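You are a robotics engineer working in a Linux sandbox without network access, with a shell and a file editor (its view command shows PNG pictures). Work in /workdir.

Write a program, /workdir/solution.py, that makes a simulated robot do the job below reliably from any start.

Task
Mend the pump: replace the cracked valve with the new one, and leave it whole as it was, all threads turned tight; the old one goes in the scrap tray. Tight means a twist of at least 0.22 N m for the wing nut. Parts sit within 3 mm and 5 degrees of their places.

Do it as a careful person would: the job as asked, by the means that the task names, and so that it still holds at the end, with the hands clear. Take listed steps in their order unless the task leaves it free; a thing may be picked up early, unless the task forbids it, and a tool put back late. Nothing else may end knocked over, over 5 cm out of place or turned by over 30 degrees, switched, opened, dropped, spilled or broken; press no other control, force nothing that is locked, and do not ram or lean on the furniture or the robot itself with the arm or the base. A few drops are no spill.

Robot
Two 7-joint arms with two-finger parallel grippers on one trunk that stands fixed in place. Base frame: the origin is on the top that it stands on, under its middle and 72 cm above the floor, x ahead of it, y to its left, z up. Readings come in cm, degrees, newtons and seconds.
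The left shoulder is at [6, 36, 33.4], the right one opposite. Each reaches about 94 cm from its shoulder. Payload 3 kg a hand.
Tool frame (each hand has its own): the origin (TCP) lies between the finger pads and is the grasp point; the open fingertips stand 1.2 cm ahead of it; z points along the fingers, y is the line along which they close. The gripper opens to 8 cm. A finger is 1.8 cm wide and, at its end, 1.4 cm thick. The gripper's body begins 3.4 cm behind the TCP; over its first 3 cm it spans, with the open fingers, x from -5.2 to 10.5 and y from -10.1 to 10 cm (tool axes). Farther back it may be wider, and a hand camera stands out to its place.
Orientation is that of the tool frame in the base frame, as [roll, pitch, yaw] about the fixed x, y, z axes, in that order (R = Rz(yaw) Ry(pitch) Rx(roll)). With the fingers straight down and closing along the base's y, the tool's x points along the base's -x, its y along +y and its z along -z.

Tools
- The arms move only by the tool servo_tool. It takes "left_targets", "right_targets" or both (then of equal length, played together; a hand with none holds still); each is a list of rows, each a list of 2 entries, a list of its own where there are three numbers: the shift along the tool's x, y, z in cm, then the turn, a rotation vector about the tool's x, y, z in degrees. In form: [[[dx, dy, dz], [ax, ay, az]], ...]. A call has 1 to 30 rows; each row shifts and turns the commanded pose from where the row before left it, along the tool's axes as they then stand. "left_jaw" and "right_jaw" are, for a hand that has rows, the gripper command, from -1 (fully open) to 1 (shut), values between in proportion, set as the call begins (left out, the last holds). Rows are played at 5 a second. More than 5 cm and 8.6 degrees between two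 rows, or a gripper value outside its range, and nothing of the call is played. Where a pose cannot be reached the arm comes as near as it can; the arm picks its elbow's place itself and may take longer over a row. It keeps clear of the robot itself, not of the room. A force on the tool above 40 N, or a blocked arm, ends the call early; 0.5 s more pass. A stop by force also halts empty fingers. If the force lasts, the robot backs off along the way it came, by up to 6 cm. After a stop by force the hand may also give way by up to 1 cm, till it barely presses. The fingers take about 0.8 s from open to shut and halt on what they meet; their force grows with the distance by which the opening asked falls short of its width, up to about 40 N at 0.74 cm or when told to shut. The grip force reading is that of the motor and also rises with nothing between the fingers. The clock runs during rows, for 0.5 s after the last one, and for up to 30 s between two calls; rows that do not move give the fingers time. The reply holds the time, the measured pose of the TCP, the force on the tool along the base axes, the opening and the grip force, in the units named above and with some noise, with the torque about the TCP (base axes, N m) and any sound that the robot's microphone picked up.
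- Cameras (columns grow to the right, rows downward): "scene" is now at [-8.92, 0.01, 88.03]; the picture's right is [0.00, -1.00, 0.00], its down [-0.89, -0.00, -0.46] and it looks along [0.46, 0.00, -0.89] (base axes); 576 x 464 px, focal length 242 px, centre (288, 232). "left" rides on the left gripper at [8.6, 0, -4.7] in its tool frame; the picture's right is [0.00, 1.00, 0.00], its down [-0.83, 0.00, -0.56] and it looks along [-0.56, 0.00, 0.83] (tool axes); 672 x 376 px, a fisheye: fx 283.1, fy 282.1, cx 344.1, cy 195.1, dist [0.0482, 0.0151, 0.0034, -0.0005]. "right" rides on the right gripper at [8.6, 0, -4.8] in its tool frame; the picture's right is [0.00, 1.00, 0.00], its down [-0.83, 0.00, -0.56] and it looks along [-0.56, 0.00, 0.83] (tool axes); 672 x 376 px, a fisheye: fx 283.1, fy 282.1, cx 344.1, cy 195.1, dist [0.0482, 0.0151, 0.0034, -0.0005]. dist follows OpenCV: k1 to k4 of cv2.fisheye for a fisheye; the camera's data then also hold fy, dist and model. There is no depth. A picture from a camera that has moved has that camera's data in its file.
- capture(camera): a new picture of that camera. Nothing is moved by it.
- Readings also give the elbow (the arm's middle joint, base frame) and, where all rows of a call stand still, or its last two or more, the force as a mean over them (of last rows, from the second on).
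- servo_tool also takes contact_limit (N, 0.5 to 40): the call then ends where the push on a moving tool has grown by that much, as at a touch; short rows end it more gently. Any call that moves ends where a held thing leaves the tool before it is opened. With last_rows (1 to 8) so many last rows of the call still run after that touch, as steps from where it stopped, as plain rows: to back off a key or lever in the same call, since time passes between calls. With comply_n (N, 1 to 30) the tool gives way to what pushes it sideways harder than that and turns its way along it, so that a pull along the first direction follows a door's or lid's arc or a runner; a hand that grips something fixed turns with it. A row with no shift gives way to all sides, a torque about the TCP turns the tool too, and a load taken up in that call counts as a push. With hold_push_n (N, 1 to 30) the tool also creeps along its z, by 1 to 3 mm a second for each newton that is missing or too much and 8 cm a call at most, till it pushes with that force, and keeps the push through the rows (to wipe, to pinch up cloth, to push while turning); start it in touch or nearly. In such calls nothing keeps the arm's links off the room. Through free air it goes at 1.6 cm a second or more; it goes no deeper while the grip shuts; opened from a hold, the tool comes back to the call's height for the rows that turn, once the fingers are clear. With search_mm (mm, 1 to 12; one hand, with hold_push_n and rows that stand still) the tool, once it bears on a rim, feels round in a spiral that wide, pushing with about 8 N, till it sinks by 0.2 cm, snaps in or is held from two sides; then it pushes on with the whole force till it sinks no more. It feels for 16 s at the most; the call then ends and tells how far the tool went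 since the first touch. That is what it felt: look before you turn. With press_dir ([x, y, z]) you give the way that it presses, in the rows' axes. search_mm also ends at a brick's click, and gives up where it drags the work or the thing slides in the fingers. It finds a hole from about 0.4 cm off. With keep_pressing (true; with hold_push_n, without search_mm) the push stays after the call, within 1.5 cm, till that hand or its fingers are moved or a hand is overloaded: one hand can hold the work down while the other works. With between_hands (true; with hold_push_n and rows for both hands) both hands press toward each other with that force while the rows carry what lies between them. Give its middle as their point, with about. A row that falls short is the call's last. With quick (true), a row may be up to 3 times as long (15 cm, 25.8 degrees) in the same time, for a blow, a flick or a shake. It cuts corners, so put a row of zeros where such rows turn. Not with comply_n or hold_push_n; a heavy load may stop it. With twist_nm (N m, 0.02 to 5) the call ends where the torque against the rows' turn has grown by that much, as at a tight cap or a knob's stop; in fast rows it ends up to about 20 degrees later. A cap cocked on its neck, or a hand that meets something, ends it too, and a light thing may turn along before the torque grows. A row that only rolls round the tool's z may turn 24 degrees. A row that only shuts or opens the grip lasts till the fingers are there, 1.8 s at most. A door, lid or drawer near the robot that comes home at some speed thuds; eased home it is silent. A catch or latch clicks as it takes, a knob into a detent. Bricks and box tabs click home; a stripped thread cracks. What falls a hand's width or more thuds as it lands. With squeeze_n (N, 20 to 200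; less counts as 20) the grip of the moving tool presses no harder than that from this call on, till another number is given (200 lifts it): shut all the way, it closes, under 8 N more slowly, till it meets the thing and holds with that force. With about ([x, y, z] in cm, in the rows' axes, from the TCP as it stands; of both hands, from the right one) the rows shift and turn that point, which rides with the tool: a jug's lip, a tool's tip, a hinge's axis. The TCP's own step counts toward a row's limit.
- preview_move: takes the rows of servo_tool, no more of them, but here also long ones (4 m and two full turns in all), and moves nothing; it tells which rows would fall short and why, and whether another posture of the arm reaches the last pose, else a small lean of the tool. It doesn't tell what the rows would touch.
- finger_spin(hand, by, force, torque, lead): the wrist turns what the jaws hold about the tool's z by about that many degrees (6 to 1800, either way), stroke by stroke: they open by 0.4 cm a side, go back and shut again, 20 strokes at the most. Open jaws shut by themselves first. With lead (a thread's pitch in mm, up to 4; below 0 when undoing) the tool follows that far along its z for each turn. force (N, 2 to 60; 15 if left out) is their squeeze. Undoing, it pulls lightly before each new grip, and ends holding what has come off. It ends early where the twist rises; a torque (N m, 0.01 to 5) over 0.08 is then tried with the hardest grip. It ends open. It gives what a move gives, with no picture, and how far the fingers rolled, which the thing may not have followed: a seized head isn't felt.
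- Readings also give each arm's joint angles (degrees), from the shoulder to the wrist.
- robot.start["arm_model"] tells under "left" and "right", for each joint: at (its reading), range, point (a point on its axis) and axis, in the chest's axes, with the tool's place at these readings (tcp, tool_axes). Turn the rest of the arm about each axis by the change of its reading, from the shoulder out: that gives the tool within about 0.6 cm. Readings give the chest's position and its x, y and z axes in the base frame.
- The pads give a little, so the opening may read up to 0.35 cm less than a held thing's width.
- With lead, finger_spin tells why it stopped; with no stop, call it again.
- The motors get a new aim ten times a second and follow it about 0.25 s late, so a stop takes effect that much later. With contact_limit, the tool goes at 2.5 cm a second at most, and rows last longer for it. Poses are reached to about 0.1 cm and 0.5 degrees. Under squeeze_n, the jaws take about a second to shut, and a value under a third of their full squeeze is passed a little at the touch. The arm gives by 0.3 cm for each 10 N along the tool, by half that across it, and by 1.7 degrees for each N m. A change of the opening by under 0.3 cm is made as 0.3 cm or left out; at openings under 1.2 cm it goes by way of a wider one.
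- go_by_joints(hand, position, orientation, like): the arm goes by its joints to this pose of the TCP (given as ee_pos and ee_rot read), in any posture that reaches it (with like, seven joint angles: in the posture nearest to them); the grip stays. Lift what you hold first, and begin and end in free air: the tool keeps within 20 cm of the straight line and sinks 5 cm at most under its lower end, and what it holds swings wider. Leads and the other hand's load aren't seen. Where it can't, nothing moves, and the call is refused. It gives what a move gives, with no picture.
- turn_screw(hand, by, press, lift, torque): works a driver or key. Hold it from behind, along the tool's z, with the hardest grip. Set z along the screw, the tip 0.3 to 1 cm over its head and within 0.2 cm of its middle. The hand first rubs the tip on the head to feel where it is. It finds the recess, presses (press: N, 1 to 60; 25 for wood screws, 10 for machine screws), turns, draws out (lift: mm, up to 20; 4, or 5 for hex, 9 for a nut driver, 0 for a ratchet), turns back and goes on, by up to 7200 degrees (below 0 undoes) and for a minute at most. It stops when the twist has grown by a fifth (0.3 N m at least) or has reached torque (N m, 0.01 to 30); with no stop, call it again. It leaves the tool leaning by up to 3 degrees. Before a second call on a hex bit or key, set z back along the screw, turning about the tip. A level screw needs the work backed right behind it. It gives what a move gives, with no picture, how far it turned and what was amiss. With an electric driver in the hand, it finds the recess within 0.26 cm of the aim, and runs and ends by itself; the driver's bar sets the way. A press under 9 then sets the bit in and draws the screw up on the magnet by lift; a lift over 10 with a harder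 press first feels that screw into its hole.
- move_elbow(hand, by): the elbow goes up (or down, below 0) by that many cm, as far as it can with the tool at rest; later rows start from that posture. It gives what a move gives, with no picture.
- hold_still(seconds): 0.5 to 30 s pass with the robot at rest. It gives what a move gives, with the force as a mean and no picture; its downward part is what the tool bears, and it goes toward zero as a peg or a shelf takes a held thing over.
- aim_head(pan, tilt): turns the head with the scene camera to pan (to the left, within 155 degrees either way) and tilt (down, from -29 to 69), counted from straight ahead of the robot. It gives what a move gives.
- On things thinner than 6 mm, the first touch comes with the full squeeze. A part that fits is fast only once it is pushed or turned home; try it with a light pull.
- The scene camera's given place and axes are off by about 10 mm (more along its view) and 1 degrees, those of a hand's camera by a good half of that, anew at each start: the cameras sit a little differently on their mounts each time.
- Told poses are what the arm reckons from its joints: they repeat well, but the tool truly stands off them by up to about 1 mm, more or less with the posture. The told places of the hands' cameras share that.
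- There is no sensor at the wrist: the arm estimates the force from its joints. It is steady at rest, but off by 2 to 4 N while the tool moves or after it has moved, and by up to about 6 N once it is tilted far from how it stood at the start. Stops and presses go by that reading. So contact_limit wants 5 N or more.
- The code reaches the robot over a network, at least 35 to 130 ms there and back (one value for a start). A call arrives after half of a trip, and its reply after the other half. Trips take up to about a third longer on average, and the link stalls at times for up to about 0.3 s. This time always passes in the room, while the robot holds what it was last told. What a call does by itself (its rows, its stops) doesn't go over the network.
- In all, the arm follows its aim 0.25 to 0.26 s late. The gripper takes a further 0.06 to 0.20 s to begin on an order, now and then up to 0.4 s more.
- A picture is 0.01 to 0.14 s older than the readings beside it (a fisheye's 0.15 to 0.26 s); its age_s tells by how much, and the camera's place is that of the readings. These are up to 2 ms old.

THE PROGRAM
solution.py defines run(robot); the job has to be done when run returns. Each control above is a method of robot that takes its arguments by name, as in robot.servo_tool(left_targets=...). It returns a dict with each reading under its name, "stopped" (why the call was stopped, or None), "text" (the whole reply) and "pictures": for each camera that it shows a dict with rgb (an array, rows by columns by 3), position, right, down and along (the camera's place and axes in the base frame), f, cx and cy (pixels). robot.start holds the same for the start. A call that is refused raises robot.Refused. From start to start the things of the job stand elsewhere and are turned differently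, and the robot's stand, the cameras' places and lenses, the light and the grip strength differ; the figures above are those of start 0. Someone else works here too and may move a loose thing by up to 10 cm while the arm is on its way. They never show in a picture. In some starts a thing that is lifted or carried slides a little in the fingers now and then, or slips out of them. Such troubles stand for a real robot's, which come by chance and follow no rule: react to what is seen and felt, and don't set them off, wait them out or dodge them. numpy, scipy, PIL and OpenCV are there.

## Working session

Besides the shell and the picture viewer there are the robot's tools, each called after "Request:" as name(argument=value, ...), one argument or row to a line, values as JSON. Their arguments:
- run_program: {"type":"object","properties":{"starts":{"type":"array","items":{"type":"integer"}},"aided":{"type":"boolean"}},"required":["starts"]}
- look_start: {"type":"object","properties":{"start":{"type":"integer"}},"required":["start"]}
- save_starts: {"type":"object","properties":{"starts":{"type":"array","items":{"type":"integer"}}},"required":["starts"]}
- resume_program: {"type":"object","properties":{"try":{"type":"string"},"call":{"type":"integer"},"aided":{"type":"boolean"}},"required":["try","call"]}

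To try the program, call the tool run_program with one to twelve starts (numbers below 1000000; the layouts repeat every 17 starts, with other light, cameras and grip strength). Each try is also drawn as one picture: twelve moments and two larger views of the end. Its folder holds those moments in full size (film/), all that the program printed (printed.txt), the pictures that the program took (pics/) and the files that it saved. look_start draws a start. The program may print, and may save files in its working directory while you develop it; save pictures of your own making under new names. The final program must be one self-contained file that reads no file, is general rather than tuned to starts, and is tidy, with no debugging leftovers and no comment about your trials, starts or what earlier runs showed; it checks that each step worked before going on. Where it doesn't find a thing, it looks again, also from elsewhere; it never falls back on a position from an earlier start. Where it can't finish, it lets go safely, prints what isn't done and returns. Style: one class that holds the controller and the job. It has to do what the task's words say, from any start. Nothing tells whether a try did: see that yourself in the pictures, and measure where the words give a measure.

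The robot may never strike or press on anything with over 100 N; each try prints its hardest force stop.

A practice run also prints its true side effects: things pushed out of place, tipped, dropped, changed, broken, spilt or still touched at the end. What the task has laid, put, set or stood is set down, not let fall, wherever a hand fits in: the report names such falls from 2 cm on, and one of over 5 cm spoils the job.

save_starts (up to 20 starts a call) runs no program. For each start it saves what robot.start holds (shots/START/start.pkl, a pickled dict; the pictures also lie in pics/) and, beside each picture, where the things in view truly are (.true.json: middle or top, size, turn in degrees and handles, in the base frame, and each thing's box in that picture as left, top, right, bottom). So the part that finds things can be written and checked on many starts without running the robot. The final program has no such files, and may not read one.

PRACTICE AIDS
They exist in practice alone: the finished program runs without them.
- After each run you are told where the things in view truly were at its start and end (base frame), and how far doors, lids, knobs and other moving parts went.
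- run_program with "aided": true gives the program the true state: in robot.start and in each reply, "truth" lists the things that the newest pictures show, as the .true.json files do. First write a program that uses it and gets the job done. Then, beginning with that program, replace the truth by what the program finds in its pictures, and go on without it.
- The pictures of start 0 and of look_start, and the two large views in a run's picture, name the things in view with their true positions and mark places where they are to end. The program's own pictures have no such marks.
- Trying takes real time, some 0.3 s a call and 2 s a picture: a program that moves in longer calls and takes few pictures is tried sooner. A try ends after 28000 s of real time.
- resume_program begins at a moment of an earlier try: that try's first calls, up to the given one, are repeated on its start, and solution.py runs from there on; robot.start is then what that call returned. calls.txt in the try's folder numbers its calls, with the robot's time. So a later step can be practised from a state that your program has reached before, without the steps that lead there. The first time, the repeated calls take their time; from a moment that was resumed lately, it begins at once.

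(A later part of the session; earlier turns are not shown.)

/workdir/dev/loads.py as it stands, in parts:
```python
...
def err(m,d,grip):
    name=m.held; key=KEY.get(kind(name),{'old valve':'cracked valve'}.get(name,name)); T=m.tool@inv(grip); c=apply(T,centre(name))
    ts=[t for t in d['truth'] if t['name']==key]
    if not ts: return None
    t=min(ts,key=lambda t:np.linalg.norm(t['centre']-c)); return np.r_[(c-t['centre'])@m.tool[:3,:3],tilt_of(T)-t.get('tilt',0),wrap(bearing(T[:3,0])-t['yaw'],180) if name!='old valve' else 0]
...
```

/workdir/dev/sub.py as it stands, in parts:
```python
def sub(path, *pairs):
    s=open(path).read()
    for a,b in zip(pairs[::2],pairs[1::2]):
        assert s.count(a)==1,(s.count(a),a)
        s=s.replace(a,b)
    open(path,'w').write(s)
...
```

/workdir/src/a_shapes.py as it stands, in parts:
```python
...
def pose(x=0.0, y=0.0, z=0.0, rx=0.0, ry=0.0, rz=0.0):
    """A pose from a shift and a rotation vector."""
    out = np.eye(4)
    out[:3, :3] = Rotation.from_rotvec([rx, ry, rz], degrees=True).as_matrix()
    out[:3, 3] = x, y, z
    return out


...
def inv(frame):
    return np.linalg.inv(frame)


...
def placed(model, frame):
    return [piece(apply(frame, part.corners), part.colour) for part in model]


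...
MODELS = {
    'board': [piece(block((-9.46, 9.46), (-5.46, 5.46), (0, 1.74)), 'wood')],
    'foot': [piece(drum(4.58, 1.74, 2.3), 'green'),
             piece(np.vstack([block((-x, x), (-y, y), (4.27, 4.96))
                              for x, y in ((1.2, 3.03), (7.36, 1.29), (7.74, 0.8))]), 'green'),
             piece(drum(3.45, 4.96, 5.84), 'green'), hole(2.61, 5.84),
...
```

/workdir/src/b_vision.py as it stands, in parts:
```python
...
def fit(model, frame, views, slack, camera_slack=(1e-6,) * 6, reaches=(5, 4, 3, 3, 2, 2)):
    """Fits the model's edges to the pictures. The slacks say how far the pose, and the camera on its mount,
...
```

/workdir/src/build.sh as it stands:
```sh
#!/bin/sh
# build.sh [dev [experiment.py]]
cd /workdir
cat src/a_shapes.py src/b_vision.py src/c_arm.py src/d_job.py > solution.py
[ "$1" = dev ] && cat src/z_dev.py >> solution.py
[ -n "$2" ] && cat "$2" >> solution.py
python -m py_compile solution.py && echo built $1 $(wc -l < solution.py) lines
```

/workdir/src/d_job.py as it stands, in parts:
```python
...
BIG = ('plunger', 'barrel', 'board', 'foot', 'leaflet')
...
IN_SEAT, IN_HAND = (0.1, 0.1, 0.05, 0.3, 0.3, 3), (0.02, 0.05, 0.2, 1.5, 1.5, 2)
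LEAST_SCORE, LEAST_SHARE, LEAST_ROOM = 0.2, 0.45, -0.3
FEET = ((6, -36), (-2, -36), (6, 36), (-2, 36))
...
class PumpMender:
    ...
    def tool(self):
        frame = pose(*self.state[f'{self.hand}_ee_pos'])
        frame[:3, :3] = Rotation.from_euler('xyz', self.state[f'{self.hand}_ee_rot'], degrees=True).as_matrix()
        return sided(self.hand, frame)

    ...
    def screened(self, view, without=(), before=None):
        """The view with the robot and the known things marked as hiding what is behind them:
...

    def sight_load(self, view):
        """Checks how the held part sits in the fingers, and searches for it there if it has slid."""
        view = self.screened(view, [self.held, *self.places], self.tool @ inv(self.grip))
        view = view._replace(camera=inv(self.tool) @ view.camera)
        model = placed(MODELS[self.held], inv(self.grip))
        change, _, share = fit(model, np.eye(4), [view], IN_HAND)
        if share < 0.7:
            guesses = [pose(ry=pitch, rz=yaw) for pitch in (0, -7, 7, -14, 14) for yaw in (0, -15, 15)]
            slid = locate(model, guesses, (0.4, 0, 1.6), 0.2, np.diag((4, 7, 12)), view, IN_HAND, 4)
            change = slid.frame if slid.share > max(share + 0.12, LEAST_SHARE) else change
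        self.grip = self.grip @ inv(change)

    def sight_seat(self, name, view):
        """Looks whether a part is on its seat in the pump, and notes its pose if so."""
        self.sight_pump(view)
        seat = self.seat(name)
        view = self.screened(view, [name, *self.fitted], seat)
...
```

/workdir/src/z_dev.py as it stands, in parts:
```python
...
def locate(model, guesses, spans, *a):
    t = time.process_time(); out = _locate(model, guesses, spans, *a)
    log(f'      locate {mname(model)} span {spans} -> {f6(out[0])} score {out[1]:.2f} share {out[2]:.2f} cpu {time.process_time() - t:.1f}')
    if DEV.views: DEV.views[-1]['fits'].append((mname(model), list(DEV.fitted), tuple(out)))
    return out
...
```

```bash
cd /workdir; cat src/c_arm.py; cat src/z_dev.py; cat dev/loads.py; cat dev/sub.py; ls runs | tail -20
```

```text
# -------------------------------------------------------------------------------------------- arm

SHOULDER, LEFT_SHOULDER = np.array([6.0, -36.0, 0.0]), np.array([6.0, 36.0, 0.0])
LINKS = ((0, 33.4, 0), (0, 0, -90), (0, 31.6, 90), (8.25, 0, 90), (-8.25, 38.4, -90), (0, 0, 90), (8.8, 0, 90))
JOINT_SIGN, JOINT_ZERO = np.array([1, 1, 1, -1, 1, -1, 1]), np.array([0, 0, 0, 0, 0, 180, 45])
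FLANGE = pose(z=20.7, rz=135)
MIRROR = np.diag([1.0, -1.0, 1.0, 1.0])
# The arm's hull as rows of balls: link (8 is the hand), first centre, last centre, radius, number
HULL = (
    (0, (0, 0, 3), (0, 0, 12), 6.6, 3), (0, (-9, -3, 3), (-9, 3, 3), 6.4, 2), (0, (-5, -3, 3), (-5, 3, 3), 6.4, 2),
    (1, (0, 0, -19), (0, 0, -13), 5.6, 2), (1, (0, -1.8, -9.7), (0, -7.4, 0), 5.6, 4),
    (1, (0, -3, 0), (0, -1, -5), 5.6, 2), (2, (0, 0, 7.4), (0, -13, 0), 5.6, 5), (2, (0, 0, 3), (0, -5, 1), 5.6, 2),
    (2, (0, -16, 0), (0, -19, 0), 5.6, 2), (3, (0, 0, -10), (8.25, 5.6, 0), 5.6, 5),
    (3, (8.25, 2, 0), (4, 1, -5), 5.6, 2), (4, (0, 0, 5.6), (-8.25, 10, 0), 5.6, 5), (4, (0, 0, 2), (-4, 5, 1), 5.6, 2),
    (5, (0, 0, -26), (0, 0, -22), 5.6, 2), (5, (0, 3, -18), (0, 3, -18), 5.4, 1),
    (5, (0, 6.5, -14), (0, 9, -5), 3.8, 4), (5, (0, 5.5, 0), (0, 8, 0), 5.2, 2), (6, (0, 0, 0), (8.8, 0, 0), 5.1, 4),
    (6, (8.8, 3.9, 0), (8.8, 3.9, 0), 4.8, 1), (7, (0, 0, 4), (0, 0, 7.5), 4.6, 2),
    (7, (3.3, 3.3, 8.3), (5.5, 5.5, 8.5), 2.5, 2), (8, (0, -7.7, -5.9), (0, 7.7, -5.9), 2.7, 9),
    (8, (0, -7.5, -8.2), (0, 7.5, -8.2), 3.1, 7), (8, (-3.9, 0, -5.2), (-3.9, 0, -7), 2.4, 2),
    (8, (9.2, 0, -5.8), (9.2, 0, -5.8), 2.3, 1), (8, (3.5, 0, -8.7), (7, 0, -6.9), 1.0, 4))
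BALL_LINK = np.concatenate([[link] * count for link, *_, count in HULL])
BALL_CENTRE = np.concatenate([np.linspace(first, last, count) for _, first, last, _, count in HULL])
BALL_RADIUS = np.concatenate([[radius] * count for *_, radius, count in HULL])
BALL_CORNERS = unit(np.array([v for v in block(*[(-1, 0, 1)] * 3) if v.any()]))
MAST = [drum(5, 0, 6.5), drum(4, 6, 9), block((-9.5, 7.6), (-2.6, 2.6), (8.3, 11.3)),
        apply(pose(-1, 0, 11, ry=-11.5), drum(1.8, 0, 66, sides=12))]


def sided(hand, frame):
    """A pose as it is for the right hand, or mirrored for the left one."""
    return frame if hand == 'right' else MIRROR @ frame @ MIRROR


def link_frames(joints):
    """The frames of the right arm's foot, seven links and tool, for any array of joint readings."""
    angles = np.radians(np.asarray(joints, float) * JOINT_SIGN + JOINT_ZERO)
    frames = [np.broadcast_to(pose(*SHOULDER), (*angles.shape[:-1], 4, 4))]
    for (across, along, bend), angle in zip(LINKS, np.moveaxis(angles, -1, 0)):
        turn = np.zeros_like(frames[0]) + np.eye(4)
        turn[..., 0, 0] = turn[..., 1, 1] = np.cos(angle)
        turn[..., 0, 1], turn[..., 1, 0], turn[..., 2, 3] = -np.sin(angle), np.sin(angle), along
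        frames.append(frames[-1] @ pose(x=across, rx=bend) @ turn)
    return np.stack([*frames, frames[-1] @ FLANGE], -3)


def ball_centres(frames):
    return apply(frames[..., BALL_LINK, :, :], BALL_CENTRE[:, None])[..., 0, :]


def tips_height(hand):
    """The height of the lowest corner of the fingertips."""
    return apply(hand, [(-0.95, 0, 1.2), (0.95, 0, 1.2)])[:, 2].min()


def body_height(hand):
    """The height of the lowest point of the hand's body."""
    return (apply(hand, BALL_CENTRE)[:, 2] - BALL_RADIUS)[BALL_LINK == 8].min()


def follow(joints, targets, limits, rounds):
    """The joints with which each arm reaches its target by the least motion, and whether it does."""
    for _ in range(rounds):
        frames = link_frames(joints)
        tool, axes = frames[:, 8], frames[:, 1:8, :3, 2] * JOINT_SIGN[:, None]
        slopes = np.concatenate([np.cross(axes, tool[:, None, :3, 3] - frames[:, 1:8, :3, 3]) / 20, axes], 2)
        turn = Rotation.from_matrix(targets[:, :3, :3] @ np.swapaxes(tool[:, :3, :3], 1, 2))
        error = np.c_[(targets - tool)[:, :3, 3] / 20, turn.as_rotvec()]
        step = (slopes @ np.linalg.solve(np.swapaxes(slopes, 1, 2) @ slopes + 1e-3 * np.eye(6), error[..., None]))[..., 0]
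        step *= 0.4 / np.abs(step).max(1, keepdims=True).clip(0.4)
        joints = (joints + np.degrees(step)).clip(limits[:, 0] + 3, limits[:, 1] - 3)
    return joints, np.linalg.norm(error, axis=1) < 0.01


def heading(frame):
    """The yaw that hand_at would have been given for this pose of the hand."""
    return bearing(frame[:3, 1]) - 90


def rough_posture(frame):
    """Joints near those that reach this pose with the elbow up."""
    toward = bearing(apply(frame, (0, 0, -20)) - SHOULDER)
    return [toward, 15, 0, 135, 0, 30, (toward - heading(frame) + 225) % 360 - 225]


def wrist_strain(frame):
    """A cost that grows as the last joint would near an end of its range in this pose."""
    return ((rough_posture(frame)[6] + 45) / 125) ** 4


def straight(start, end, step=4.0, turn=8.0):
    """The poses of a straight move, one for each row."""
    spin = twist(inv(start) @ end)[3:]
    count = max(np.linalg.norm((end - start)[:3, 3]) / step, np.linalg.norm(spin) / turn, 1)
    return [pose(*part * (end - start)[:3, 3]) @ start @ pose(0, 0, 0, *part * spin)
            for part in np.linspace(0, 1, int(np.ceil(count)) + 1)[1:]]


def descent(goal, height):
    return [up(goal, rest) for rest in np.linspace(height, 0, int(height / 4) + 2)]


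def stroke(frame, grip, turn, step):
    """The hand's poses as it turns a thing clockwise."""
    return [frame @ pose(rz=-angle) @ grip for angle in range(0, turn + 1, step)]


def orbit(hand, turns):
    """The hand's poses as the shut fingertips circle a nut's hub; turn 0 lies toward the hand's yaw."""
    angles = np.linspace(0, 2 * np.pi, 361)
    rim = np.c_[np.cos(angles), np.sin(angles)]
    path = np.sign(rim.round(6)) * (0.9, 1.4) + 1.25 * rim
    run = np.r_[0, np.cumsum(np.linalg.norm(np.diff(path, axis=0), axis=1))]
    points = np.transpose([np.interp(np.mod(turns, 1), run / run[-1], side) for side in (*path.T, 0 * run)])
    return [pose(*shift) @ hand for shift in apply(pose(rz=heading(hand)), points)]


def swing_over(start, end, turn, height, bulge):
    """The poses of a move round the shoulder: up to a height, across with a bulge ahead, and down.
    The hand's yaw changes by turn on the way across; its lean is reckoned from the shoulder."""
    def numbers(frame, yaw):
        x, y, z = frame[:3, 3] - SHOULDER
        outward = pose(rz=bearing((x, y)))
        lean = twist(inv(outward) @ frame @ inv(hand_at((0, 0, 0), yaw)) @ outward)[3:]
        return np.r_[np.hypot(x, y), np.arctan2(y, x), z, yaw, lean]

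    first, last = numbers(start, heading(start)), numbers(end, heading(start) + turn)
    first[2], last[2] = max(first[2], height), max(last[2], height)
    length = np.linalg.norm((last - first)[:3] * (1, max(first[0], last[0]), 1)) + 2 * bulge
    path = [start]
    for part in np.linspace(0, 1, int(max(length / 4, (abs(turn) + np.linalg.norm((last - first)[4:])) / 8)) + 2):
        radius, angle, z, yaw, *lean = first + part * (last - first)
        outward = np.degrees(angle)
        frame = pose(*SHOULDER, rz=outward) @ pose(radius, 0, z, *lean) @ hand_at((0, 0, 0), yaw - outward)
        path += straight(path[-1], pose(x=bulge * np.sin(np.pi * part)) @ frame, 4.9, 8.5)
    return path[1:] + straight(path[-1], end)


def skin(corners, spacing):
    """Points all over the surface of a convex thing."""
    points = []
    for triangle in corners[ConvexHull(corners).simplices]:
        count = int(np.linalg.norm(triangle - triangle[[1, 2, 0]], axis=1).max() / spacing) + 1
        shares = np.array([(i, j, count - i - j) for i in range(count + 1) for j in range(count + 1 - i)])
        points.append(shares @ triangle / count)
    points = np.concatenate(points)
    return points[np.unique((points / (0.6 * spacing)).round(), axis=0, return_index=True)[1]]


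MAST_SURFACE = cKDTree(np.concatenate([skin(corners, 1.0) for corners in MAST]))


# ======================================================================== development harness
import os, pickle, sys, time, json, traceback, inspect
np.set_printoptions(precision=2, suppress=True, linewidth=220)
LOG = None
def log(*a):
    print(*a, file=LOG, flush=True)
def f6(T):
    return '-' if T is None else str(twist(T).round(2))
class Proxy:
    def __init__(s, robot): s.r = robot; s.n = 0; s.start = robot.start; s.Refused = robot.Refused
    def __getattr__(s, name):
        def f(**k):
            s.n += 1
            try: out = getattr(s.r, name)(**k)
            except s.Refused as e:
                log(f'#{s.n} {name} REFUSED {e}'); raise
            who = [fr.function for fr in inspect.stack(0)[1:9] if fr.function not in ('call', 'play', 'travel', 'f', 'attempt', 'run', '<genexpr>')][:3]
            extra = ' | '.join(l for l in out.get('text', '').split('\n') if l and not l.startswith(('left_', 'right_', 't:', 'chest', 'head pan', 'right joints allow')))
            opts = {a: (round(b, 2) if isinstance(b, float) else b) for a, b in k.items() if a not in ('right_targets', 'left_targets', 'position', 'orientation', 'like')}
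            if name == 'servo_tool' or name in ('move_elbow', 'go_by_joints', 'finger_spin'):
                h = DEV.hand
                log(f"#{s.n} {out['t']:.1f} {'<'.join(who)} {name if name != 'servo_tool' else len(k.get(h + '_targets', []))} {opts or ''} p{out[h + '_ee_pos']} r{out[h + '_ee_rot']} F{out[h + '_contact_force']} Tz{out[h + '_ft_torque'][2]} w{out[h + '_grip_width']} g{out[h + '_finger_force']} q{np.round(out[h + '_joint angles']).astype(int)} {'STOP ' + str(out['stopped']) if out['stopped'] else ''} {extra[:260]}")
            elif name == 'preview_move':
                if 'every row' not in extra: log(f'#{s.n} preview {extra[:200]}')
            elif extra and name != 'capture': log(f'#{s.n} {name} {extra[:200]}')
            return out
        return f
_locate, _fit = locate, fit
def mname(model):
    return next((k for k, v in MODELS.items() if v is model), '?')
def locate(model, guesses, spans, *a):
    t = time.process_time(); out = _locate(model, guesses, spans, *a)
    log(f'      locate {mname(model)} span {spans} -> {f6(out[0])} score {out[1]:.2f} share {out[2]:.2f} cpu {time.process_time() - t:.1f}')
    if DEV.views: DEV.views[-1]['fits'].append((mname(model), list(DEV.fitted), tuple(out)))
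    return out
KEEP = ('mounts', 'table_tints', 'places', 'fitted', 'seat_grips', 'held', 'grip', 'bare', 'released', 'upset', 'slipped', 'held_width', 'wall', 'trail')
class Dev(PumpMender):
    def __init__(s, robot):
        global LOG, DEV
        LOG = open('log.txt', 'w'); DEV = s
        super().__init__(Proxy(robot)); s.views = []; s.skip = None
        if robot.start['t'] > 0.5:
            snap = pickle.load(open(open('/workdir/dev/resume.txt').read().strip(), 'rb'))
            if 'state' in snap: snap = dict(snap['state'], n=snap['n'], what=None)
            s.robot.n, s.skip = snap.pop('n'), snap.pop('what'); s.__dict__.update(snap)
    def snapshot(s, what):
        state = {k: v for k, v in s.__dict__.items() if k not in ('robot', 'state', 'skins', 'limits', 'views', 'skip')}
        pickle.dump(dict(state, n=s.robot.n, what=what), open(f'snap_{s.robot.n}.pkl', 'wb'))
    def steps(s):
        steps = super().steps()
        if s.skip: steps = steps[[w for w, _ in steps].index(s.skip):]
        def wrapped(what, step):
            def go():
                log(f'=== {what} (snap_{s.robot.n}) t={s.state["t"]} cpu={time.process_time():.0f}'); s.snapshot(what)
                try: step()
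                except Exception as e:
                    log('!!! ', repr(e), [f'{f.name}:{f.lineno}' for f in traceback.extract_tb(e.__traceback__)][1:]); raise
                finally: s.flush()
            return go
        return [(w, wrapped(w, f)) for w, f in steps]
    def flush(s):
        for v in s.views: pickle.dump(v, open(f'view_{v["n"]}.pkl', 'wb'))
        s.views = []
    def look(s, camera='right'):
        s.flush(); v = super().look(camera); truth = s.state.get('truth') or []
        s.views.append(dict(n=s.robot.n, lens=dict(v.lens), camera=v.camera, robot=v.robot, tool=s.tool, width=s.width, truth=truth, fits=[], name=camera, state=pickle.loads(pickle.dumps({k: getattr(s, k) for k in KEEP})), q=s.joints, ql=s.state['left_joint angles']))
        log(f'   view_{s.robot.n} {camera} ' + ' '.join(f"{t['name'].split()[-1] if 'valve' not in t['name'] else t['name'][:3]}{t.get('centre', t.get('top'))}/{t['yaw']:.0f}/{t.get('tilt', 0):.0f}".replace(' ', '') for t in truth if t['name'] != 'leaflet'))
        return v
    def sight_pump(s, view):
        before = s.places['foot']; super().sight_pump(view); log('      pump', f6(s.places['foot']), 'same' if before is s.places['foot'] else '')
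    def sight_load(s, view):
        before = s.grip; log('      load expected at', f6(s.tool @ inv(before))); super().sight_load(view); log('      load moved in hand by', f6(inv(s.grip) @ before))
        if s.views: s.views[-1]['fits'].append((s.held, list(s.fitted), (s.tool @ inv(s.grip), 0, 0)))
    def calibrate(s):
        super().calibrate(); log('      calibrated', f6(s.places['foot']), 'mount', f6(s.mounts['right']))
    def approach(s, routes, costs, opening, touching=()):
        t = time.process_time(); i = super().approach(routes, costs, opening, touching)
        if i is None: log('      reach NONE of', len(routes), 'best room', s.rooms_along(routes, opening, touching).max().round(1)); return i
        g = min(routes[i], key=lambda T: round(T[2, 3], 2))
        r = s.rehearse(s.joints[None], [routes[i]], opening, touching).min()
        log(f'      reach {g[:3, 3]} yaw {heading(g) % 360:.0f} lean {twist(inv(hand_at((0, 0, 0), heading(g))) @ g)[3:5]} room {r:.1f} of {len(routes)} cpu {time.process_time() - t:.1f}')
        return i
    def sight(s, name, view, *a):
        ok = super().sight(name, view, *a); T = s.places.get(name)
        log(f'      sight {name}', f'{T[:3, 3]} yaw {bearing(T[:3, 0]):.0f} tilt {tilt_of(T):.0f}' if ok else 'NONE', 'upset' if name in s.upset else '')
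        if s.views: s.views[-1]['fits'].append((name, list(s.fitted), (T if ok else np.eye(4), 0, 0)))
        return ok
    def sight_seat(s, name, view):
        ok = super().sight_seat(name, view); log(f'      seat {name}', f6(inv(s.seat(name)) @ s.places[name]) if ok else 'NONE'); return ok
def run(robot):
    global TRIES
    d = Dev(robot)
    try: d.run()
    except Exception as e:
        log(traceback.format_exc()); print('CRASH', repr(e)[:150])
    finally:
        d.flush(); import resource; log('END', d.state['t'], 'cpu', time.process_time(), 'MB', resource.getrusage(0).ru_maxrss // 1024)
"""loads.py glob: error of sight_load against the truth"""
exec(open('/workdir/dev/off.py').read())
import re,os
KEY={'nut':'wing nut','barrel':'pump barrel','plunger':'pump plunger'}
def centre(name):
    c=np.concatenate([p.corners for p in MODELS[name]]); return (c.min(0)+c.max(0))/2
def cases(g):
    for lg in sorted(glob.glob(f'/workdir/runs/{g}/log.txt')):
        n=None
        for l in open(lg):
            if l.startswith('   view_'): n=l.split()[0]
            if 'load moved' in l and os.path.exists(p:=lg.replace('log.txt',n+'.pkl')): yield p
def err(m,d,grip):
    name=m.held; key=KEY.get(kind(name),{'old valve':'cracked valve'}.get(name,name)); T=m.tool@inv(grip); c=apply(T,centre(name))
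    ts=[t for t in d['truth'] if t['name']==key]
    if not ts: return None
    t=min(ts,key=lambda t:np.linalg.norm(t['centre']-c)); return np.r_[(c-t['centre'])@m.tool[:3,:3],tilt_of(T)-t.get('tilt',0),wrap(bearing(T[:3,0])-t['yaw'],180) if name!='old valve' else 0]
def one(p):
    m,v,d=from_view(p); g=m.grip; e0=err(m,d,g)
    if e0 is None: return None
    m.sight_load(v); return p[14:].replace('_start','/').replace('/view','').replace('.pkl',''),m.held,e0,err(m,d,m.grip)
if __name__=='__main__':
    from multiprocessing import Pool
    rs=[r for r in Pool(2).map(one,list(cases(sys.argv[1]))) if r]; bad=lambda e:np.hypot(*e[:2])>.25 or abs(e[2])>.35 or abs(e[3])>5 or abs(e[4])>6
    for p,n,a,b in rs:
        if bad(a) or bad(b): print(p,n,np.round(a,1),'->',np.round(b,1),'BAD' if bad(b) else '')
    print(len(rs),sum(bad(r[2]) for r in rs),sum(bad(r[3]) for r in rs))
def sub(path, *pairs):
    s=open(path).read()
    for a,b in zip(pairs[::2],pairs[1::2]):
        assert s.count(a)==1,(s.count(a),a)
        s=s.replace(a,b)
    open(path,'w').write(s)
J='/workdir/src/d_job.py'; A='/workdir/src/a_shapes.py'; B='/workdir/src/b_vision.py'; C='/workdir/src/c_arm.py'; Z='/workdir/src/z_dev.py'
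023_start139
023_start140
023_start141
023_start142
023_start143
024_start142
025_start144
025_start145
025_start146
025_start147
025_start148
025_start149
025_start150
025_start151
025_start152
025_start153
025_start154
025_start155
026_start146
027_start146
```

```bash
cd /workdir; cat dev/loads2.py; cat dev/off.py; cat dev/s.sh dev/f.sh dev/ev.sh; cat dev/crop.py; cat dev/exp_b.py; nproc; free -g | head -2
```

```text
__name__='x'
exec(open('/workdir/dev/loads.py').read())
def prep(m,view):
    view = m.screened(view, [m.held, *m.places], m.tool @ inv(m.grip)); view = view._replace(camera=inv(m.tool) @ view.camera)
    return placed(MODELS[m.held], inv(m.grip)),view
def one(p):
    try: m,v,d=from_view(p)
    except Exception: return None
    if not m.held: return None
    g=m.grip; e0=err(m,d,g)
    if e0 is None: return None
    model,w=prep(m,v); down=-m.tool[2,:3]; out={}
    for key,cs in (('a',(1e-6,)*6),('c',(.06,.06,.06,.1,.1,.1))):
        for s in (0,.25,.5,.75,1.0,-.4):
            for pitch in ((0,-8,8) if key=='c' else (0,)):
                T,_,sh=fit(model,pose(*s*down,ry=pitch),[w],IN_HAND,cs); out[key,s,pitch]=(sh,err(m,d,g@inv(T)))
    m.sight_load(v)
    return p[14:].replace('_start','/').replace('/view','').replace('.pkl',''),m.held,e0,err(m,d,m.grip),out
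from multiprocessing import Pool
import __main__; __main__.one=one; one.__module__='__main__'
rs=[r for r in Pool(2).map(one,list(cases('02[2-5]_*'))) if r]; pickle.dump(rs,open('/tmp/loads.pkl','wb')); print(len(rs))
"""offline: the real class on saved pictures"""
exec(open('/workdir/dev/lib.py').read()); exec(open('/workdir/src/d_job.py').read())
LAST=[]
_locate=locate
def locate(*a):
    t=time.time(); r=_locate(*a); LAST.append((r,time.time()-t)); return r
def last():
    (T,sc,sh),t=LAST[-1]; return f'{twist(T)[[0,1,2,5]].round(2)} tilt {tilt_of(T):.1f} sc {sc:.2f} sh {sh:.2f} {t:.1f}s'
class Still:
    def __init__(s,start): s.start=start
    def capture(s,camera): return {}
    def hold_still(s,**k): return {}
_m=None
def mender(st=None):
    global _m
    import copy
    if _m is None: _m=PumpMender(Still(L('/workdir/shots/0/start.pkl')))
    m=copy.copy(_m); m.mounts={'scene':np.eye(4),'right':np.eye(4)}; m.table_tints={}; m.places={}; m.fitted=list(_m.fitted)
    if st: m.state=dict(st)
    return m
def from_view(path):
    v,d=V(path); m=mender(); m.__dict__.update(d['state']); T=d['tool']
    m.state={'right_ee_pos':T[:3,3],'right_ee_rot':Rotation.from_matrix(T[:3,:3]).as_euler('xyz',degrees=True),'right_joint angles':d['q'],'left_joint angles':d['ql'],'right_grip_width':d['width'],'pictures':{d['name']:d['lens']}}
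    return m,m.look(d['name']),d
def from_shot(i):
    m=mender(L(f'/workdir/shots/{i}/start.pkl')); d=things(i); view=m.find_pump(); rough=m.places['foot']; exact=pose(*d['pump plunger']['centre'][:2],rz=90); m.place_pump(exact)
    seen,true=(unit(apply(inv(view.camera)@f,(0,0,12))) for f in(rough,exact)); turn=pose(0,0,0,*np.degrees(np.cross(seen,true)))
    return m,view._replace(camera=view.camera@turn),d
#!/bin/bash
# s.sh run "from step text" "to step text" [n] [w]: compact log between two step headings
awk -v a="=== $2" -v b="=== $3" 'on&&index($0,b)==1{exit} index($0,a)==1{on=1} on' /workdir/runs/$1/log.txt | grep -v "locate\|pump \[\|hold_still\|load exp\|go_by\|set_jaws<\|move<rise" | sed -e 's/ scrap\[.*//; s/, /,/g; s/  */ /g; s/ g[0-9.]* q\[[^]]*\]//; s/.right_jaw.: /jaw/; s/.contact_limit.: /lim/; s/ cpu [0-9.]*//; s/approach<approach<//; s/stops so far.*//; s/(right hand)//; s/the commanded.*//' | awk -v k="${K:-nut}" '/^ view_/{o=" " $1; for(i=3;i<=NF;i++) if(index($i,k)==1) o=o " " $i; print o; next} {print}' | head -${4:-40} | cut -c1-${5:-150}
#!/bin/bash
# f.sh run from to [width]: compact log
/workdir/dev/lg.sh $1 $2 $3 999 | sed -e 's/ Tz[-0-9.]*//; s/ barrel\[[^ ]*//; s/ plunger\[[^ ]*//; s/ F\[[^]]*\]//; s/approach<approach<//; s/go_by_joints<//; s/ go_by_joints {.hand.: .right.}//; s/ g[0-9.]* q/ q/; s/ cpu [0-9.]*//; s/.right_jaw.: /jaw/; s/.contact_limit.: /lim/' | cut -c1-${4:-160}
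#!/bin/bash
# ev.sh run "step text" key [n] [w]: events of a step from its first trouble on; key = truth label prefix
awk -v s="=== $2" 'index($0,s)==1{on=1} on&&/^DROP|^!!!/{d=1} on&&d{print} on&&/^RESULT/{exit}' /workdir/runs/$1/log.txt | grep -v "^#[0-9]* [0-9.]* \(go_by_joints\|raise_elbow\|move<settle\|set_jaws\|move<rise\|move<let_go\|approach\|reach\|pick \|outlooks\|trace\|back_off\|move<take\|move<set_down\)[^S]*$\|locate\|(test)\|^===\|load exp\|pump \[\|hold_still" | sed -e 's/the commanded pose is now the measured one//; s/(right hand)//; s/, /,/g; s/  */ /g; s/ Tz[-0-9.]*//; s/ F\[[^]]*\]//; s/ g[0-9.]* q\[[^]]*\]//; s/ cpu [0-9.]*//; s/.right_jaw.: /jaw/; s/.contact_limit.: /lim/; s/ r\[[^]]*\]//; s/RuntimeError//; s/stops so far.*//' | awk -v k="$3" '/^ view_/{o=" " $1 ($2=="scene"?" S":""); for(i=3;i<=NF;i++) if(index($i,k)==1) o=o " " $i; printf "%s", o; v=1; next} {print; v=0}' | head -${4:-30} | cut -c1-${5:-170}
"""crop.py key run/n ...: crops round the true place of a thing, without marks (left) """
exec(open('/workdir/dev/lib.py').read())
ims=[]; key=sys.argv[1].replace('_',' ')
for a in sys.argv[2:]:
    run,n=a.split('/'); n,*r=n.split(':'); r=int(r[0]) if r else 60; v,d=V(f'/workdir/runs/{run}/view_{n}.pkl')
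    ts=[t for t in d['truth'] if key in t['name']]; t=min(ts,key=lambda t:t['centre'][2]); c=project(v.lens,apply(inv(v.camera),t['centre']))[0].astype(int)
    im=cv2.copyMakeBorder(v.lens['rgb'][:,:,::-1],r,r,r,r,cv2.BORDER_CONSTANT)[c[1]:c[1]+2*r,c[0]:c[0]+2*r]
    im=cv2.resize(im,(420,420),interpolation=cv2.INTER_CUBIC); cv2.putText(im,a[-7:],(5,20),0,.6,(0,0,255),2); ims.append(im)
montage(ims,3)
class Dev(Dev):
    def travel(s, poses, **o):
        if len(poses) < 20: return super().travel(poses, **o)
        for k in range(0, len(poses), 3):
            s.play(poses[k:k + 3], **o); r = s.robot.capture(camera='scene'); s.call('capture', camera='right')
            print(k, s.tool[:3, 3].round(), round(heading(s.tool)), [(t['centre'], t['yaw'], t.get('tilt')) for t in r['truth'] + s.state['truth'] if 'barrel' in t['name']][:1], s.state['right_contact_force'])
        raise SystemExit
    def run(s):
        try: super().run()
        except SystemExit: pass
2
               total        used        free      shared  buff/cache   available
Mem:               3           0           3           0           0           3
```

```bash
cd /workdir; cp src/d_job.py dev/d_job_v6.py; src/build.sh dev; export OMP_NUM_THREADS=1; time python dev/loads.py '02[345]_*'
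```

```text
built dev 1588 lines
023/132_203 barrel [ -1.9   0.3  -1.7 -29.4  31.8] -> [ -1.3  -0.1  -0.9 -13.2  11.1] BAD
023/132_413 barrel [ 0.7  0.2 -0.9 -6.4  6. ] -> [ 0.   0.2  0.1 -0.6  5.7] 
023/135_116 near nut [ -0.4   0.    0.2   0.3 -45.7] -> [ -0.4   0.    0.3   0.5 -45.6] BAD
023/135_356 barrel [  2.7   0.2  -0.5 -23.5   9.1] -> [  2.7   0.2  -0.5 -23.9   8.9] BAD
023/135_377 barrel [ -1.9  -0.2  -1.7 -27.  -30.4] -> [ -1.2  -0.6  -1.5 -12.4 -19.3] BAD
023/141_224 new valve [ 0.   0.  -0.   0.1  6. ] -> [ 0.  -0.  -0.1  0.4  6.3] BAD
025/145_537 plunger [ -0.1  -0.1   0.    0.  -33.8] -> [-0.7 -0.4  2.5 18.1 -9.2] BAD
025/145_565 plunger [-0.  -0.1  0.1  0.4 -0.7] -> [ -0.7  -0.1   1.8  14.4 -11.2] BAD
025/146_216 new valve [-0.1 -0.  -0.5  0.1  8. ] -> [-0.2 -0.1  0.2  2.5 18.4] BAD
025/146_220 new valve [-0.1 -0.1  0.1  0.3 18.1] -> [-0.1 -0.1  0.1  0.9 18. ] BAD
025/146_230 new valve [-0.1 -0.1  0.1 -2.9 18. ] -> [-0.1 -0.1 -0.   0.  11.8] BAD
025/146_297 barrel [ -1.2   0.2  -3.4 -28.1  14.7] -> [ -1.2   0.2  -3.4 -27.7  15.3] BAD
025/146_317 barrel [-0.   0.1  0.1 -0.1 -8. ] -> [-0.   0.1  0.1  0.1 -8.2] BAD
025/148_48 plunger [-0.2 -0.   0.1  0.4 -1.8] -> [-0.9  0.4  1.6 10.2 19.6] BAD
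025/148_88 plunger [-0.2  0.  -0.4 -2.7  8.4] -> [-1.3  0.   0.8 -1.2  5.6] BAD
025/148_353 far nut [-0.   0.  -0.4  0.4 -0. ] -> [-0.   0.  -0.5  1.6  0.2] BAD
025/148_357 far nut [-0.1 -0.  -0.4 -1.9  0.2] -> [-0.1 -0.   0.1  0.4 -0.6] 
025/149_161 old valve [-0.2  0.1  0.1 -0.   0. ] -> [-0.2  0.1  0.1  0.2  0. ] BAD
025/149_182 new valve [  0.    0.3   0.   -3.  -18.1] -> [  0.    0.1   0.   -0.3 -18.7] BAD
025/149_418 plunger [-0.2  0.1  0.1 -0.7 -0. ] -> [-0.2  0.1  0.1 -0.5  0.3] BAD
025/149_432 plunger [-0.2  0.1  0.1  0.1 -0.3] -> [-0.2  0.1  0.   0.6 -0.4] BAD
025/151_78 near nut [ -0.1   0.    0.   -0.9 -16.1] -> [-0.6  0.   0.5  3.5  7.7] BAD
025/151_117 far nut [-0.1  0.   0.   0.4  0.1] -> [-0.4  0.1  0.3  3.8 10.1] BAD
025/151_270 far nut [-0.1  0.  -0.4  0.2 -0.4] -> [-0.9  0.   0.9  7.9  1.5] BAD
025/151_274 far nut [-0.9  0.   1.  -7.8  1.5] -> [-0.6  0.1  0.6  0.5  0.2] BAD
025/151_280 far nut [-0.6  0.1  0.5  0.2  0.6] -> [-0.6  0.1  0.4  1.   0.6] BAD
025/151_329 near nut [-0.  -0.   0.  -0.8  0.5] -> [-0.3  0.   0.3  2.   2.5] BAD
025/151_333 near nut [-0.2  0.1  0.3 -2.6  3.4] -> [-0.2  0.1  0.3 -2.4  2.9] BAD
025/153_79 near nut [ -0.1   0.    0.1   0.3 -12. ] -> [ 0.2 -0.  -0.1  7.5  6.3] BAD
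025/153_117 far nut [ 0.  -0.   0.  -0.7 -4.8] -> [-0.1  0.   0.1  5.2  5.9] BAD
025/153_186 new valve [-0.  -0.2  0.  -0.8 -1.1] -> [ 0.   0.1 -0.   7.1 10. ] BAD
342 23 29
real	1m12.902s
user	2m14.406s
sys	0m2.265s
```

```bash
cd /workdir; cat > /tmp/e1.py <<'EOF'
exec(open('/workdir/dev/sub.py').read())
s=open(J).read()
a=s.index('    def sight_load(self, view):'); b=s.index('    def sight_seat(')
s=s[:a]+'''    def sight_load(self, view):
        """Checks how the held part sits in the fingers: it may have slid down, and a big one may have swung too."""
        view = self.screened(view, [self.held, *self.places], self.tool @ inv(self.grip))
        view = view._replace(camera=inv(self.tool) @ view.camera)
        model = placed(MODELS[self.held], inv(self.grip))
        guesses = [pose(*-slide * self.tool[2, :3]) for slide in (0, 0.25, 0.5, 0.75, 1.0)]
        if self.held in BIG:
            swung = [slid @ pose(ry=swing, rz=turn)
                     for slid, swing, turn in product(guesses[::2], range(-35, 36, 7), (0, -8, 8))]
            guesses.append(locate(model, swung, (0, 0, 0), 0.2, [(0, 7, 0), (0, 0, 8)], view, IN_HAND, 4).frame)
        shares = [fit(model, guess, [view], IN_HAND, MOUNT_PLAY)[2] for guess in guesses]
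        best = np.argmax(shares) if max(shares) > max(shares[0] + 0.1, 0.6) else 0
        self.grip = self.grip @ inv(fit(model, guesses[best], [view], IN_HAND)[0])
        self.dbg = best, np.round(shares, 2)

'''+s[b:]
open(J,'w').write(s)
sub(J,"LEAST_SCORE, LEAST_SHARE, LEAST_ROOM =","MOUNT_PLAY = (0.06, 0.06, 0.06, 0.1, 0.1, 0.1)  # how far the hand's camera may be off once it is calibrated\nLEAST_SCORE, LEAST_SHARE, LEAST_ROOM =")
sub('/workdir/dev/loads.py',"m.held,e0,err(m,d,m.grip)","m.held,e0,err(m,d,m.grip),getattr(m,'dbg',0)","for p,n,a,b in rs:","for p,n,a,b,g in rs:","if bad(a) or bad(b):","if bad(a) or bad(b) or g[0]:","'BAD' if bad(b) else '')","'BAD' if bad(b) else '',*g)")
EOF
python /tmp/e1.py; export OMP_NUM_THREADS=1; time python dev/loads.py '02[2345]_*'
```

```text
022/120_51 plunger [ 0.   0.  -0.1  0.3 -3.3] -> [ 0.   0.  -0.1  1.  -0.5]  5 [0.52 0.14 0.17 0.15 0.12 0.89]
022/122_148 far nut [ 0.  -0.1  0.1 -7.8 16.9] -> [ 0.  -0.1  0.2 -7.9 17. ] BAD 0 [0.36 0.31 0.29 0.29 0.28]
022/123_110 plunger [ 0.6 -0.  -0.2  0.2 -1.9] -> [ 0.6  0.  -0.2  0.3 -2.4] BAD 0 [0.36 0.21 0.21 0.15 0.18 0.4 ]
022/124_326 new valve [ 0.1  0.2 -0.  -1.6 18.7] -> [ 0.1  0.1 -0.  -0.3 19.1] BAD 0 [0.9  0.45 0.3  0.32 0.27]
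022/124_331 new valve [ 0.1  0.1  0.   0.3 18.5] -> [ 0.1  0.1  0.1  0.3 18.7] BAD 0 [0.58 0.28 0.36 0.25 0.3 ]
022/125_122 near nut [ 0.5  0.3  0.3 38.8 17. ] -> [ 0.5  0.3  0.3 38.1 17.5] BAD 0 [0.34 0.35 0.4  0.29 0.19]
022/125_166 near nut [ -0.1  -0.2   0.1   0.3 -12.2] -> [ -0.1  -0.2   0.1  -0.3 -11.5] BAD 0 [0.32 0.29 0.27 0.26 0.21]
022/125_209 near nut [  0.2  -0.3   0.    3.3 -15.7] -> [  0.2  -0.3   0.1   3.7 -14.6] BAD 0 [0.27 0.27 0.18 0.22 0.22]
022/125_231 near nut [ -0.4  -0.3  -0.   -2.  -14.9] -> [ -0.4  -0.3  -0.   -1.8 -15.1] BAD 0 [0.2  0.25 0.24 0.24 0.27]
022/125_252 near nut [-0.2  0.2  0.1  0.2 10.5] -> [-0.2  0.2  0.1  0.2 10.7] BAD 0 [0.26 0.31 0.25 0.26 0.24]
022/128_182 near nut [ 0.4 -0.1 -0.  -0.6 -6.9] -> [ 0.3 -0.1 -0.1  0.3 -5.8] BAD 0 [0.42 0.32 0.2  0.19 0.23]
022/128_256 near nut [ -0.   -0.2   0.1   0.4 -12.5] -> [ -0.   -0.2   0.1   0.1 -11.4] BAD 0 [0.27 0.29 0.27 0.22 0.16]
022/128_278 near nut [  0.   -0.3   0.1   1.  -13.2] -> [  0.1  -0.3   0.1   0.8 -12.9] BAD 0 [0.22 0.21 0.22 0.21 0.23]
022/128_301 near nut [0.  0.3 0.  1.2 7.3] -> [0.  0.3 0.  1.6 7.8] BAD 0 [0.28 0.25 0.29 0.26 0.24]
022/128_322 near nut [-0.1 -0.2  0.1  1.5 -7.6] -> [-0.1 -0.2  0.1  2.  -8.6] BAD 0 [0.26 0.2  0.27 0.3  0.24]
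022/128_345 near nut [  0.2   0.1  -0.1  -0.4 -14.3] -> [  0.2  -0.   -0.1  -0.4 -15.3] BAD 0 [0.6  0.34 0.23 0.21 0.22]
022/129_58 plunger [-0.   0.  -0.1 -0.7  4.1] -> [-0.   0.   0.   0.7  2.4]  5 [0.56 0.19 0.15 0.12 0.14 0.89]
022/129_408 new valve [-0.1  0.   0.1  0.2 36.8] -> [-0.1  0.   0.1 -0.1 36.5] BAD 0 [0.67 0.37 0.21 0.2  0.08]
022/129_477 new valve [-0.1  0.   0.1  1.8 -9. ] -> [ -0.1   0.1   0.1   0.1 -10.1] BAD 0 [0.87 0.85 0.19 0.15 0.12]
022/129_509 new valve [ 0.1 -0.   0.   0.  14.4] -> [ 0.1 -0.   0.   0.3 14.3] BAD 0 [0.77 0.64 0.79 0.4  0.37]
022/130_48 plunger [-0.   0.  -0.  -0.7  8.1] -> [ 0.   0.   0.  -0.7  7.9] BAD 0 [0.37 0.23 0.25 0.23 0.22 0.53]
022/130_202 near nut [1.7 0.  1.4 1.6 0. ] -> [ 1.7  0.   1.3  1.5 -1. ] BAD 0 [0.51 0.35 0.33 0.28 0.19]
022/131_56 plunger [-0.1 -0.1  0.1  0.3 80.8] -> [-0.2 -0.1  0.2  5.2 81. ] BAD 5 [0.52 0.53 0.46 0.47 0.41 0.67]
022/131_144 near nut [ -0.2   0.4   0.   26.2 -22.7] -> [ -0.2   0.4  -0.   26.3 -22.8] BAD 0 [0.24 0.28 0.32 0.33 0.18]
022/131_164 near nut [ 0.2  0.  -0.1 21.2  1.4] -> [ 0.2 -0.  -0.1 20.6  2.2] BAD 0 [0.25 0.23 0.25 0.3  0.3 ]
022/131_371 new valve [-0.1 -0.   0.7  0.1 -0.6] -> [-0.1 -0.   0.7  1.  -0.6] BAD 0 [0.41 0.44 0.49 0.45 0.52]
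022/131_381 new valve [  0.1  -0.1  -0.1  -2.8 -22.3] -> [  0.1  -0.   -0.1  -1.9 -22.5] BAD 0 [0.97 0.54 0.27 0.22 0.19]
022/131_415 new valve [-0.  -0.1  0.4 -0.8  1.5] -> [-0.  -0.   0.4 -0.2  1.8] BAD 0 [0.54 0.22 0.25 0.33 0.35]
023/132_203 barrel [ -1.9   0.3  -1.7 -29.4  31.8] -> [ -1.9   0.2  -1.7 -29.9  31.9] BAD 0 [0.15 0.14 0.1  0.1  0.12 0.5 ]
023/132_413 barrel [ 0.7  0.2 -0.9 -6.4  6. ] -> [ 0.7  0.1 -0.9 -6.4  5.7] BAD 0 [0.18 0.16 0.25 0.21 0.2  0.46]
023/135_116 near nut [ -0.4   0.    0.2   0.3 -45.7] -> [ -0.4   0.    0.3   0.5 -45.6] BAD 0 [0.66 0.25 0.07 0.06 0.06]
023/135_356 barrel [  2.7   0.2  -0.5 -23.5   9.1] -> [  2.7   0.2  -0.5 -23.9   8.9] BAD 0 [0.21 0.22 0.23 0.23 0.22 0.59]
023/135_377 barrel [ -1.9  -0.2  -1.7 -27.  -30.4] -> [ -1.9  -0.2  -1.7 -27.3 -30.5] BAD 0 [0.09 0.14 0.09 0.14 0.11 0.6 ]
023/141_224 new valve [ 0.   0.  -0.   0.1  6. ] -> [ 0.  -0.  -0.1  0.4  6.3] BAD 0 [0.98 0.45 0.18 0.14 0.12]
025/145_537 plunger [ -0.1  -0.1   0.    0.  -33.8] -> [ -0.1  -0.    0.1   0.6 -32.5] BAD 0 [0.39 0.24 0.32 0.1  0.24 0.53]
025/146_216 new valve [-0.1 -0.  -0.5  0.1  8. ] -> [-0.1 -0.1  0.   0.2  7.8] BAD 2 [0.27 0.35 0.91 0.39 0.49]
025/146_220 new valve [-0.1 -0.1  0.1  0.3 18.1] -> [-0.1 -0.1  0.1  0.9 18. ] BAD 0 [0.89 0.5  0.54 0.26 0.28]
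025/146_230 new valve [-0.1 -0.1  0.1 -2.9 18. ] -> [-0.2 -0.1  0.1 -2.5 17.9] BAD 0 [0.85 0.46 0.46 0.18 0.13]
025/146_297 barrel [ -1.2   0.2  -3.4 -28.1  14.7] -> [ -1.2   0.2  -3.4 -27.7  15.3] BAD 0 [0.27 0.26 0.33 0.3  0.32 0.43]
025/146_317 barrel [-0.   0.1  0.1 -0.1 -8. ] -> [-0.   0.1  0.1  0.1 -8.2] BAD 0 [0.16 0.19 0.19 0.14 0.2  0.22]
025/148_88 plunger [-0.2  0.  -0.4 -2.7  8.4] -> [-0.2  0.1 -0.6 -4.3 11.6] BAD 0 [0.59 0.28 0.33 0.2  0.17 0.58]
025/148_353 far nut [-0.   0.  -0.4  0.4 -0. ] -> [-0.   0.   0.   0.6  0.2]  2 [0.62 0.63 0.84 0.48 0.46]
025/148_357 far nut [-0.1 -0.  -0.4 -1.9  0.2] -> [-0.1 -0.   0.1 -1.2 -0.2]  2 [0.55 0.58 0.86 0.49 0.5 ]
025/149_161 old valve [-0.2  0.1  0.1 -0.   0. ] -> [-0.2  0.1  0.1  0.2  0. ] BAD 0 [0.9  0.88 0.51 0.34 0.4 ]
025/149_182 new valve [  0.    0.3   0.   -3.  -18.1] -> [  0.    0.1   0.   -0.3 -18.7] BAD 0 [0.84 0.62 0.32 0.27 0.19]
025/149_418 plunger [-0.2  0.1  0.1 -0.7 -0. ] -> [-0.2  0.1  0.1 -0.5  0.3] BAD 0 [0.81 0.83 0.55 0.35 0.28 0.83]
025/149_432 plunger [-0.2  0.1  0.1  0.1 -0.3] -> [-0.2  0.1  0.   0.6 -0.4] BAD 0 [0.62 0.39 0.35 0.22 0.23 0.62]
025/151_78 near nut [ -0.1   0.    0.   -0.9 -16.1] -> [ -0.1   0.    0.1  -0.4 -16.8] BAD 0 [0.43 0.36 0.31 0.3  0.29]
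025/151_270 far nut [-0.1  0.  -0.4  0.2 -0.4] -> [-0.1  0.1  0.   0.3 -0.5]  2 [0.42 0.8  0.86 0.57 0.49]
025/151_274 far nut [-0.9  0.   1.  -7.8  1.5] -> [-0.9  0.1  0.9 -7.4  0.8] BAD 0 [0.6  0.59 0.58 0.47 0.45]
025/151_280 far nut [-0.6  0.1  0.5  0.2  0.6] -> [-0.6  0.1  0.4  1.   0.6] BAD 0 [0.78 0.67 0.57 0.53 0.49]
025/151_333 near nut [-0.2  0.1  0.3 -2.6  3.4] -> [-0.2  0.1  0.3 -2.4  2.9] BAD 0 [0.69 0.46 0.46 0.54 0.4 ]
025/153_79 near nut [ -0.1   0.    0.1   0.3 -12. ] -> [ -0.1   0.    0.1   1.  -13.3] BAD 0 [0.49 0.35 0.27 0.27 0.24]
025/153_265 far nut [ 0.   0.  -0.2  0.2 -0.1] -> [0.  0.1 0.  0.3 0.6]  1 [0.49 0.78 0.56 0.46 0.46]
025/153_269 far nut [ 0.1  0.1 -0.2 -0.8  0.8] -> [ 0.1  0.1 -0.  -0.8  0.8]  1 [0.55 0.76 0.58 0.48 0.42]
442 49 48
real	2m13.419s
user	4m1.026s
sys	0m3.254s
```

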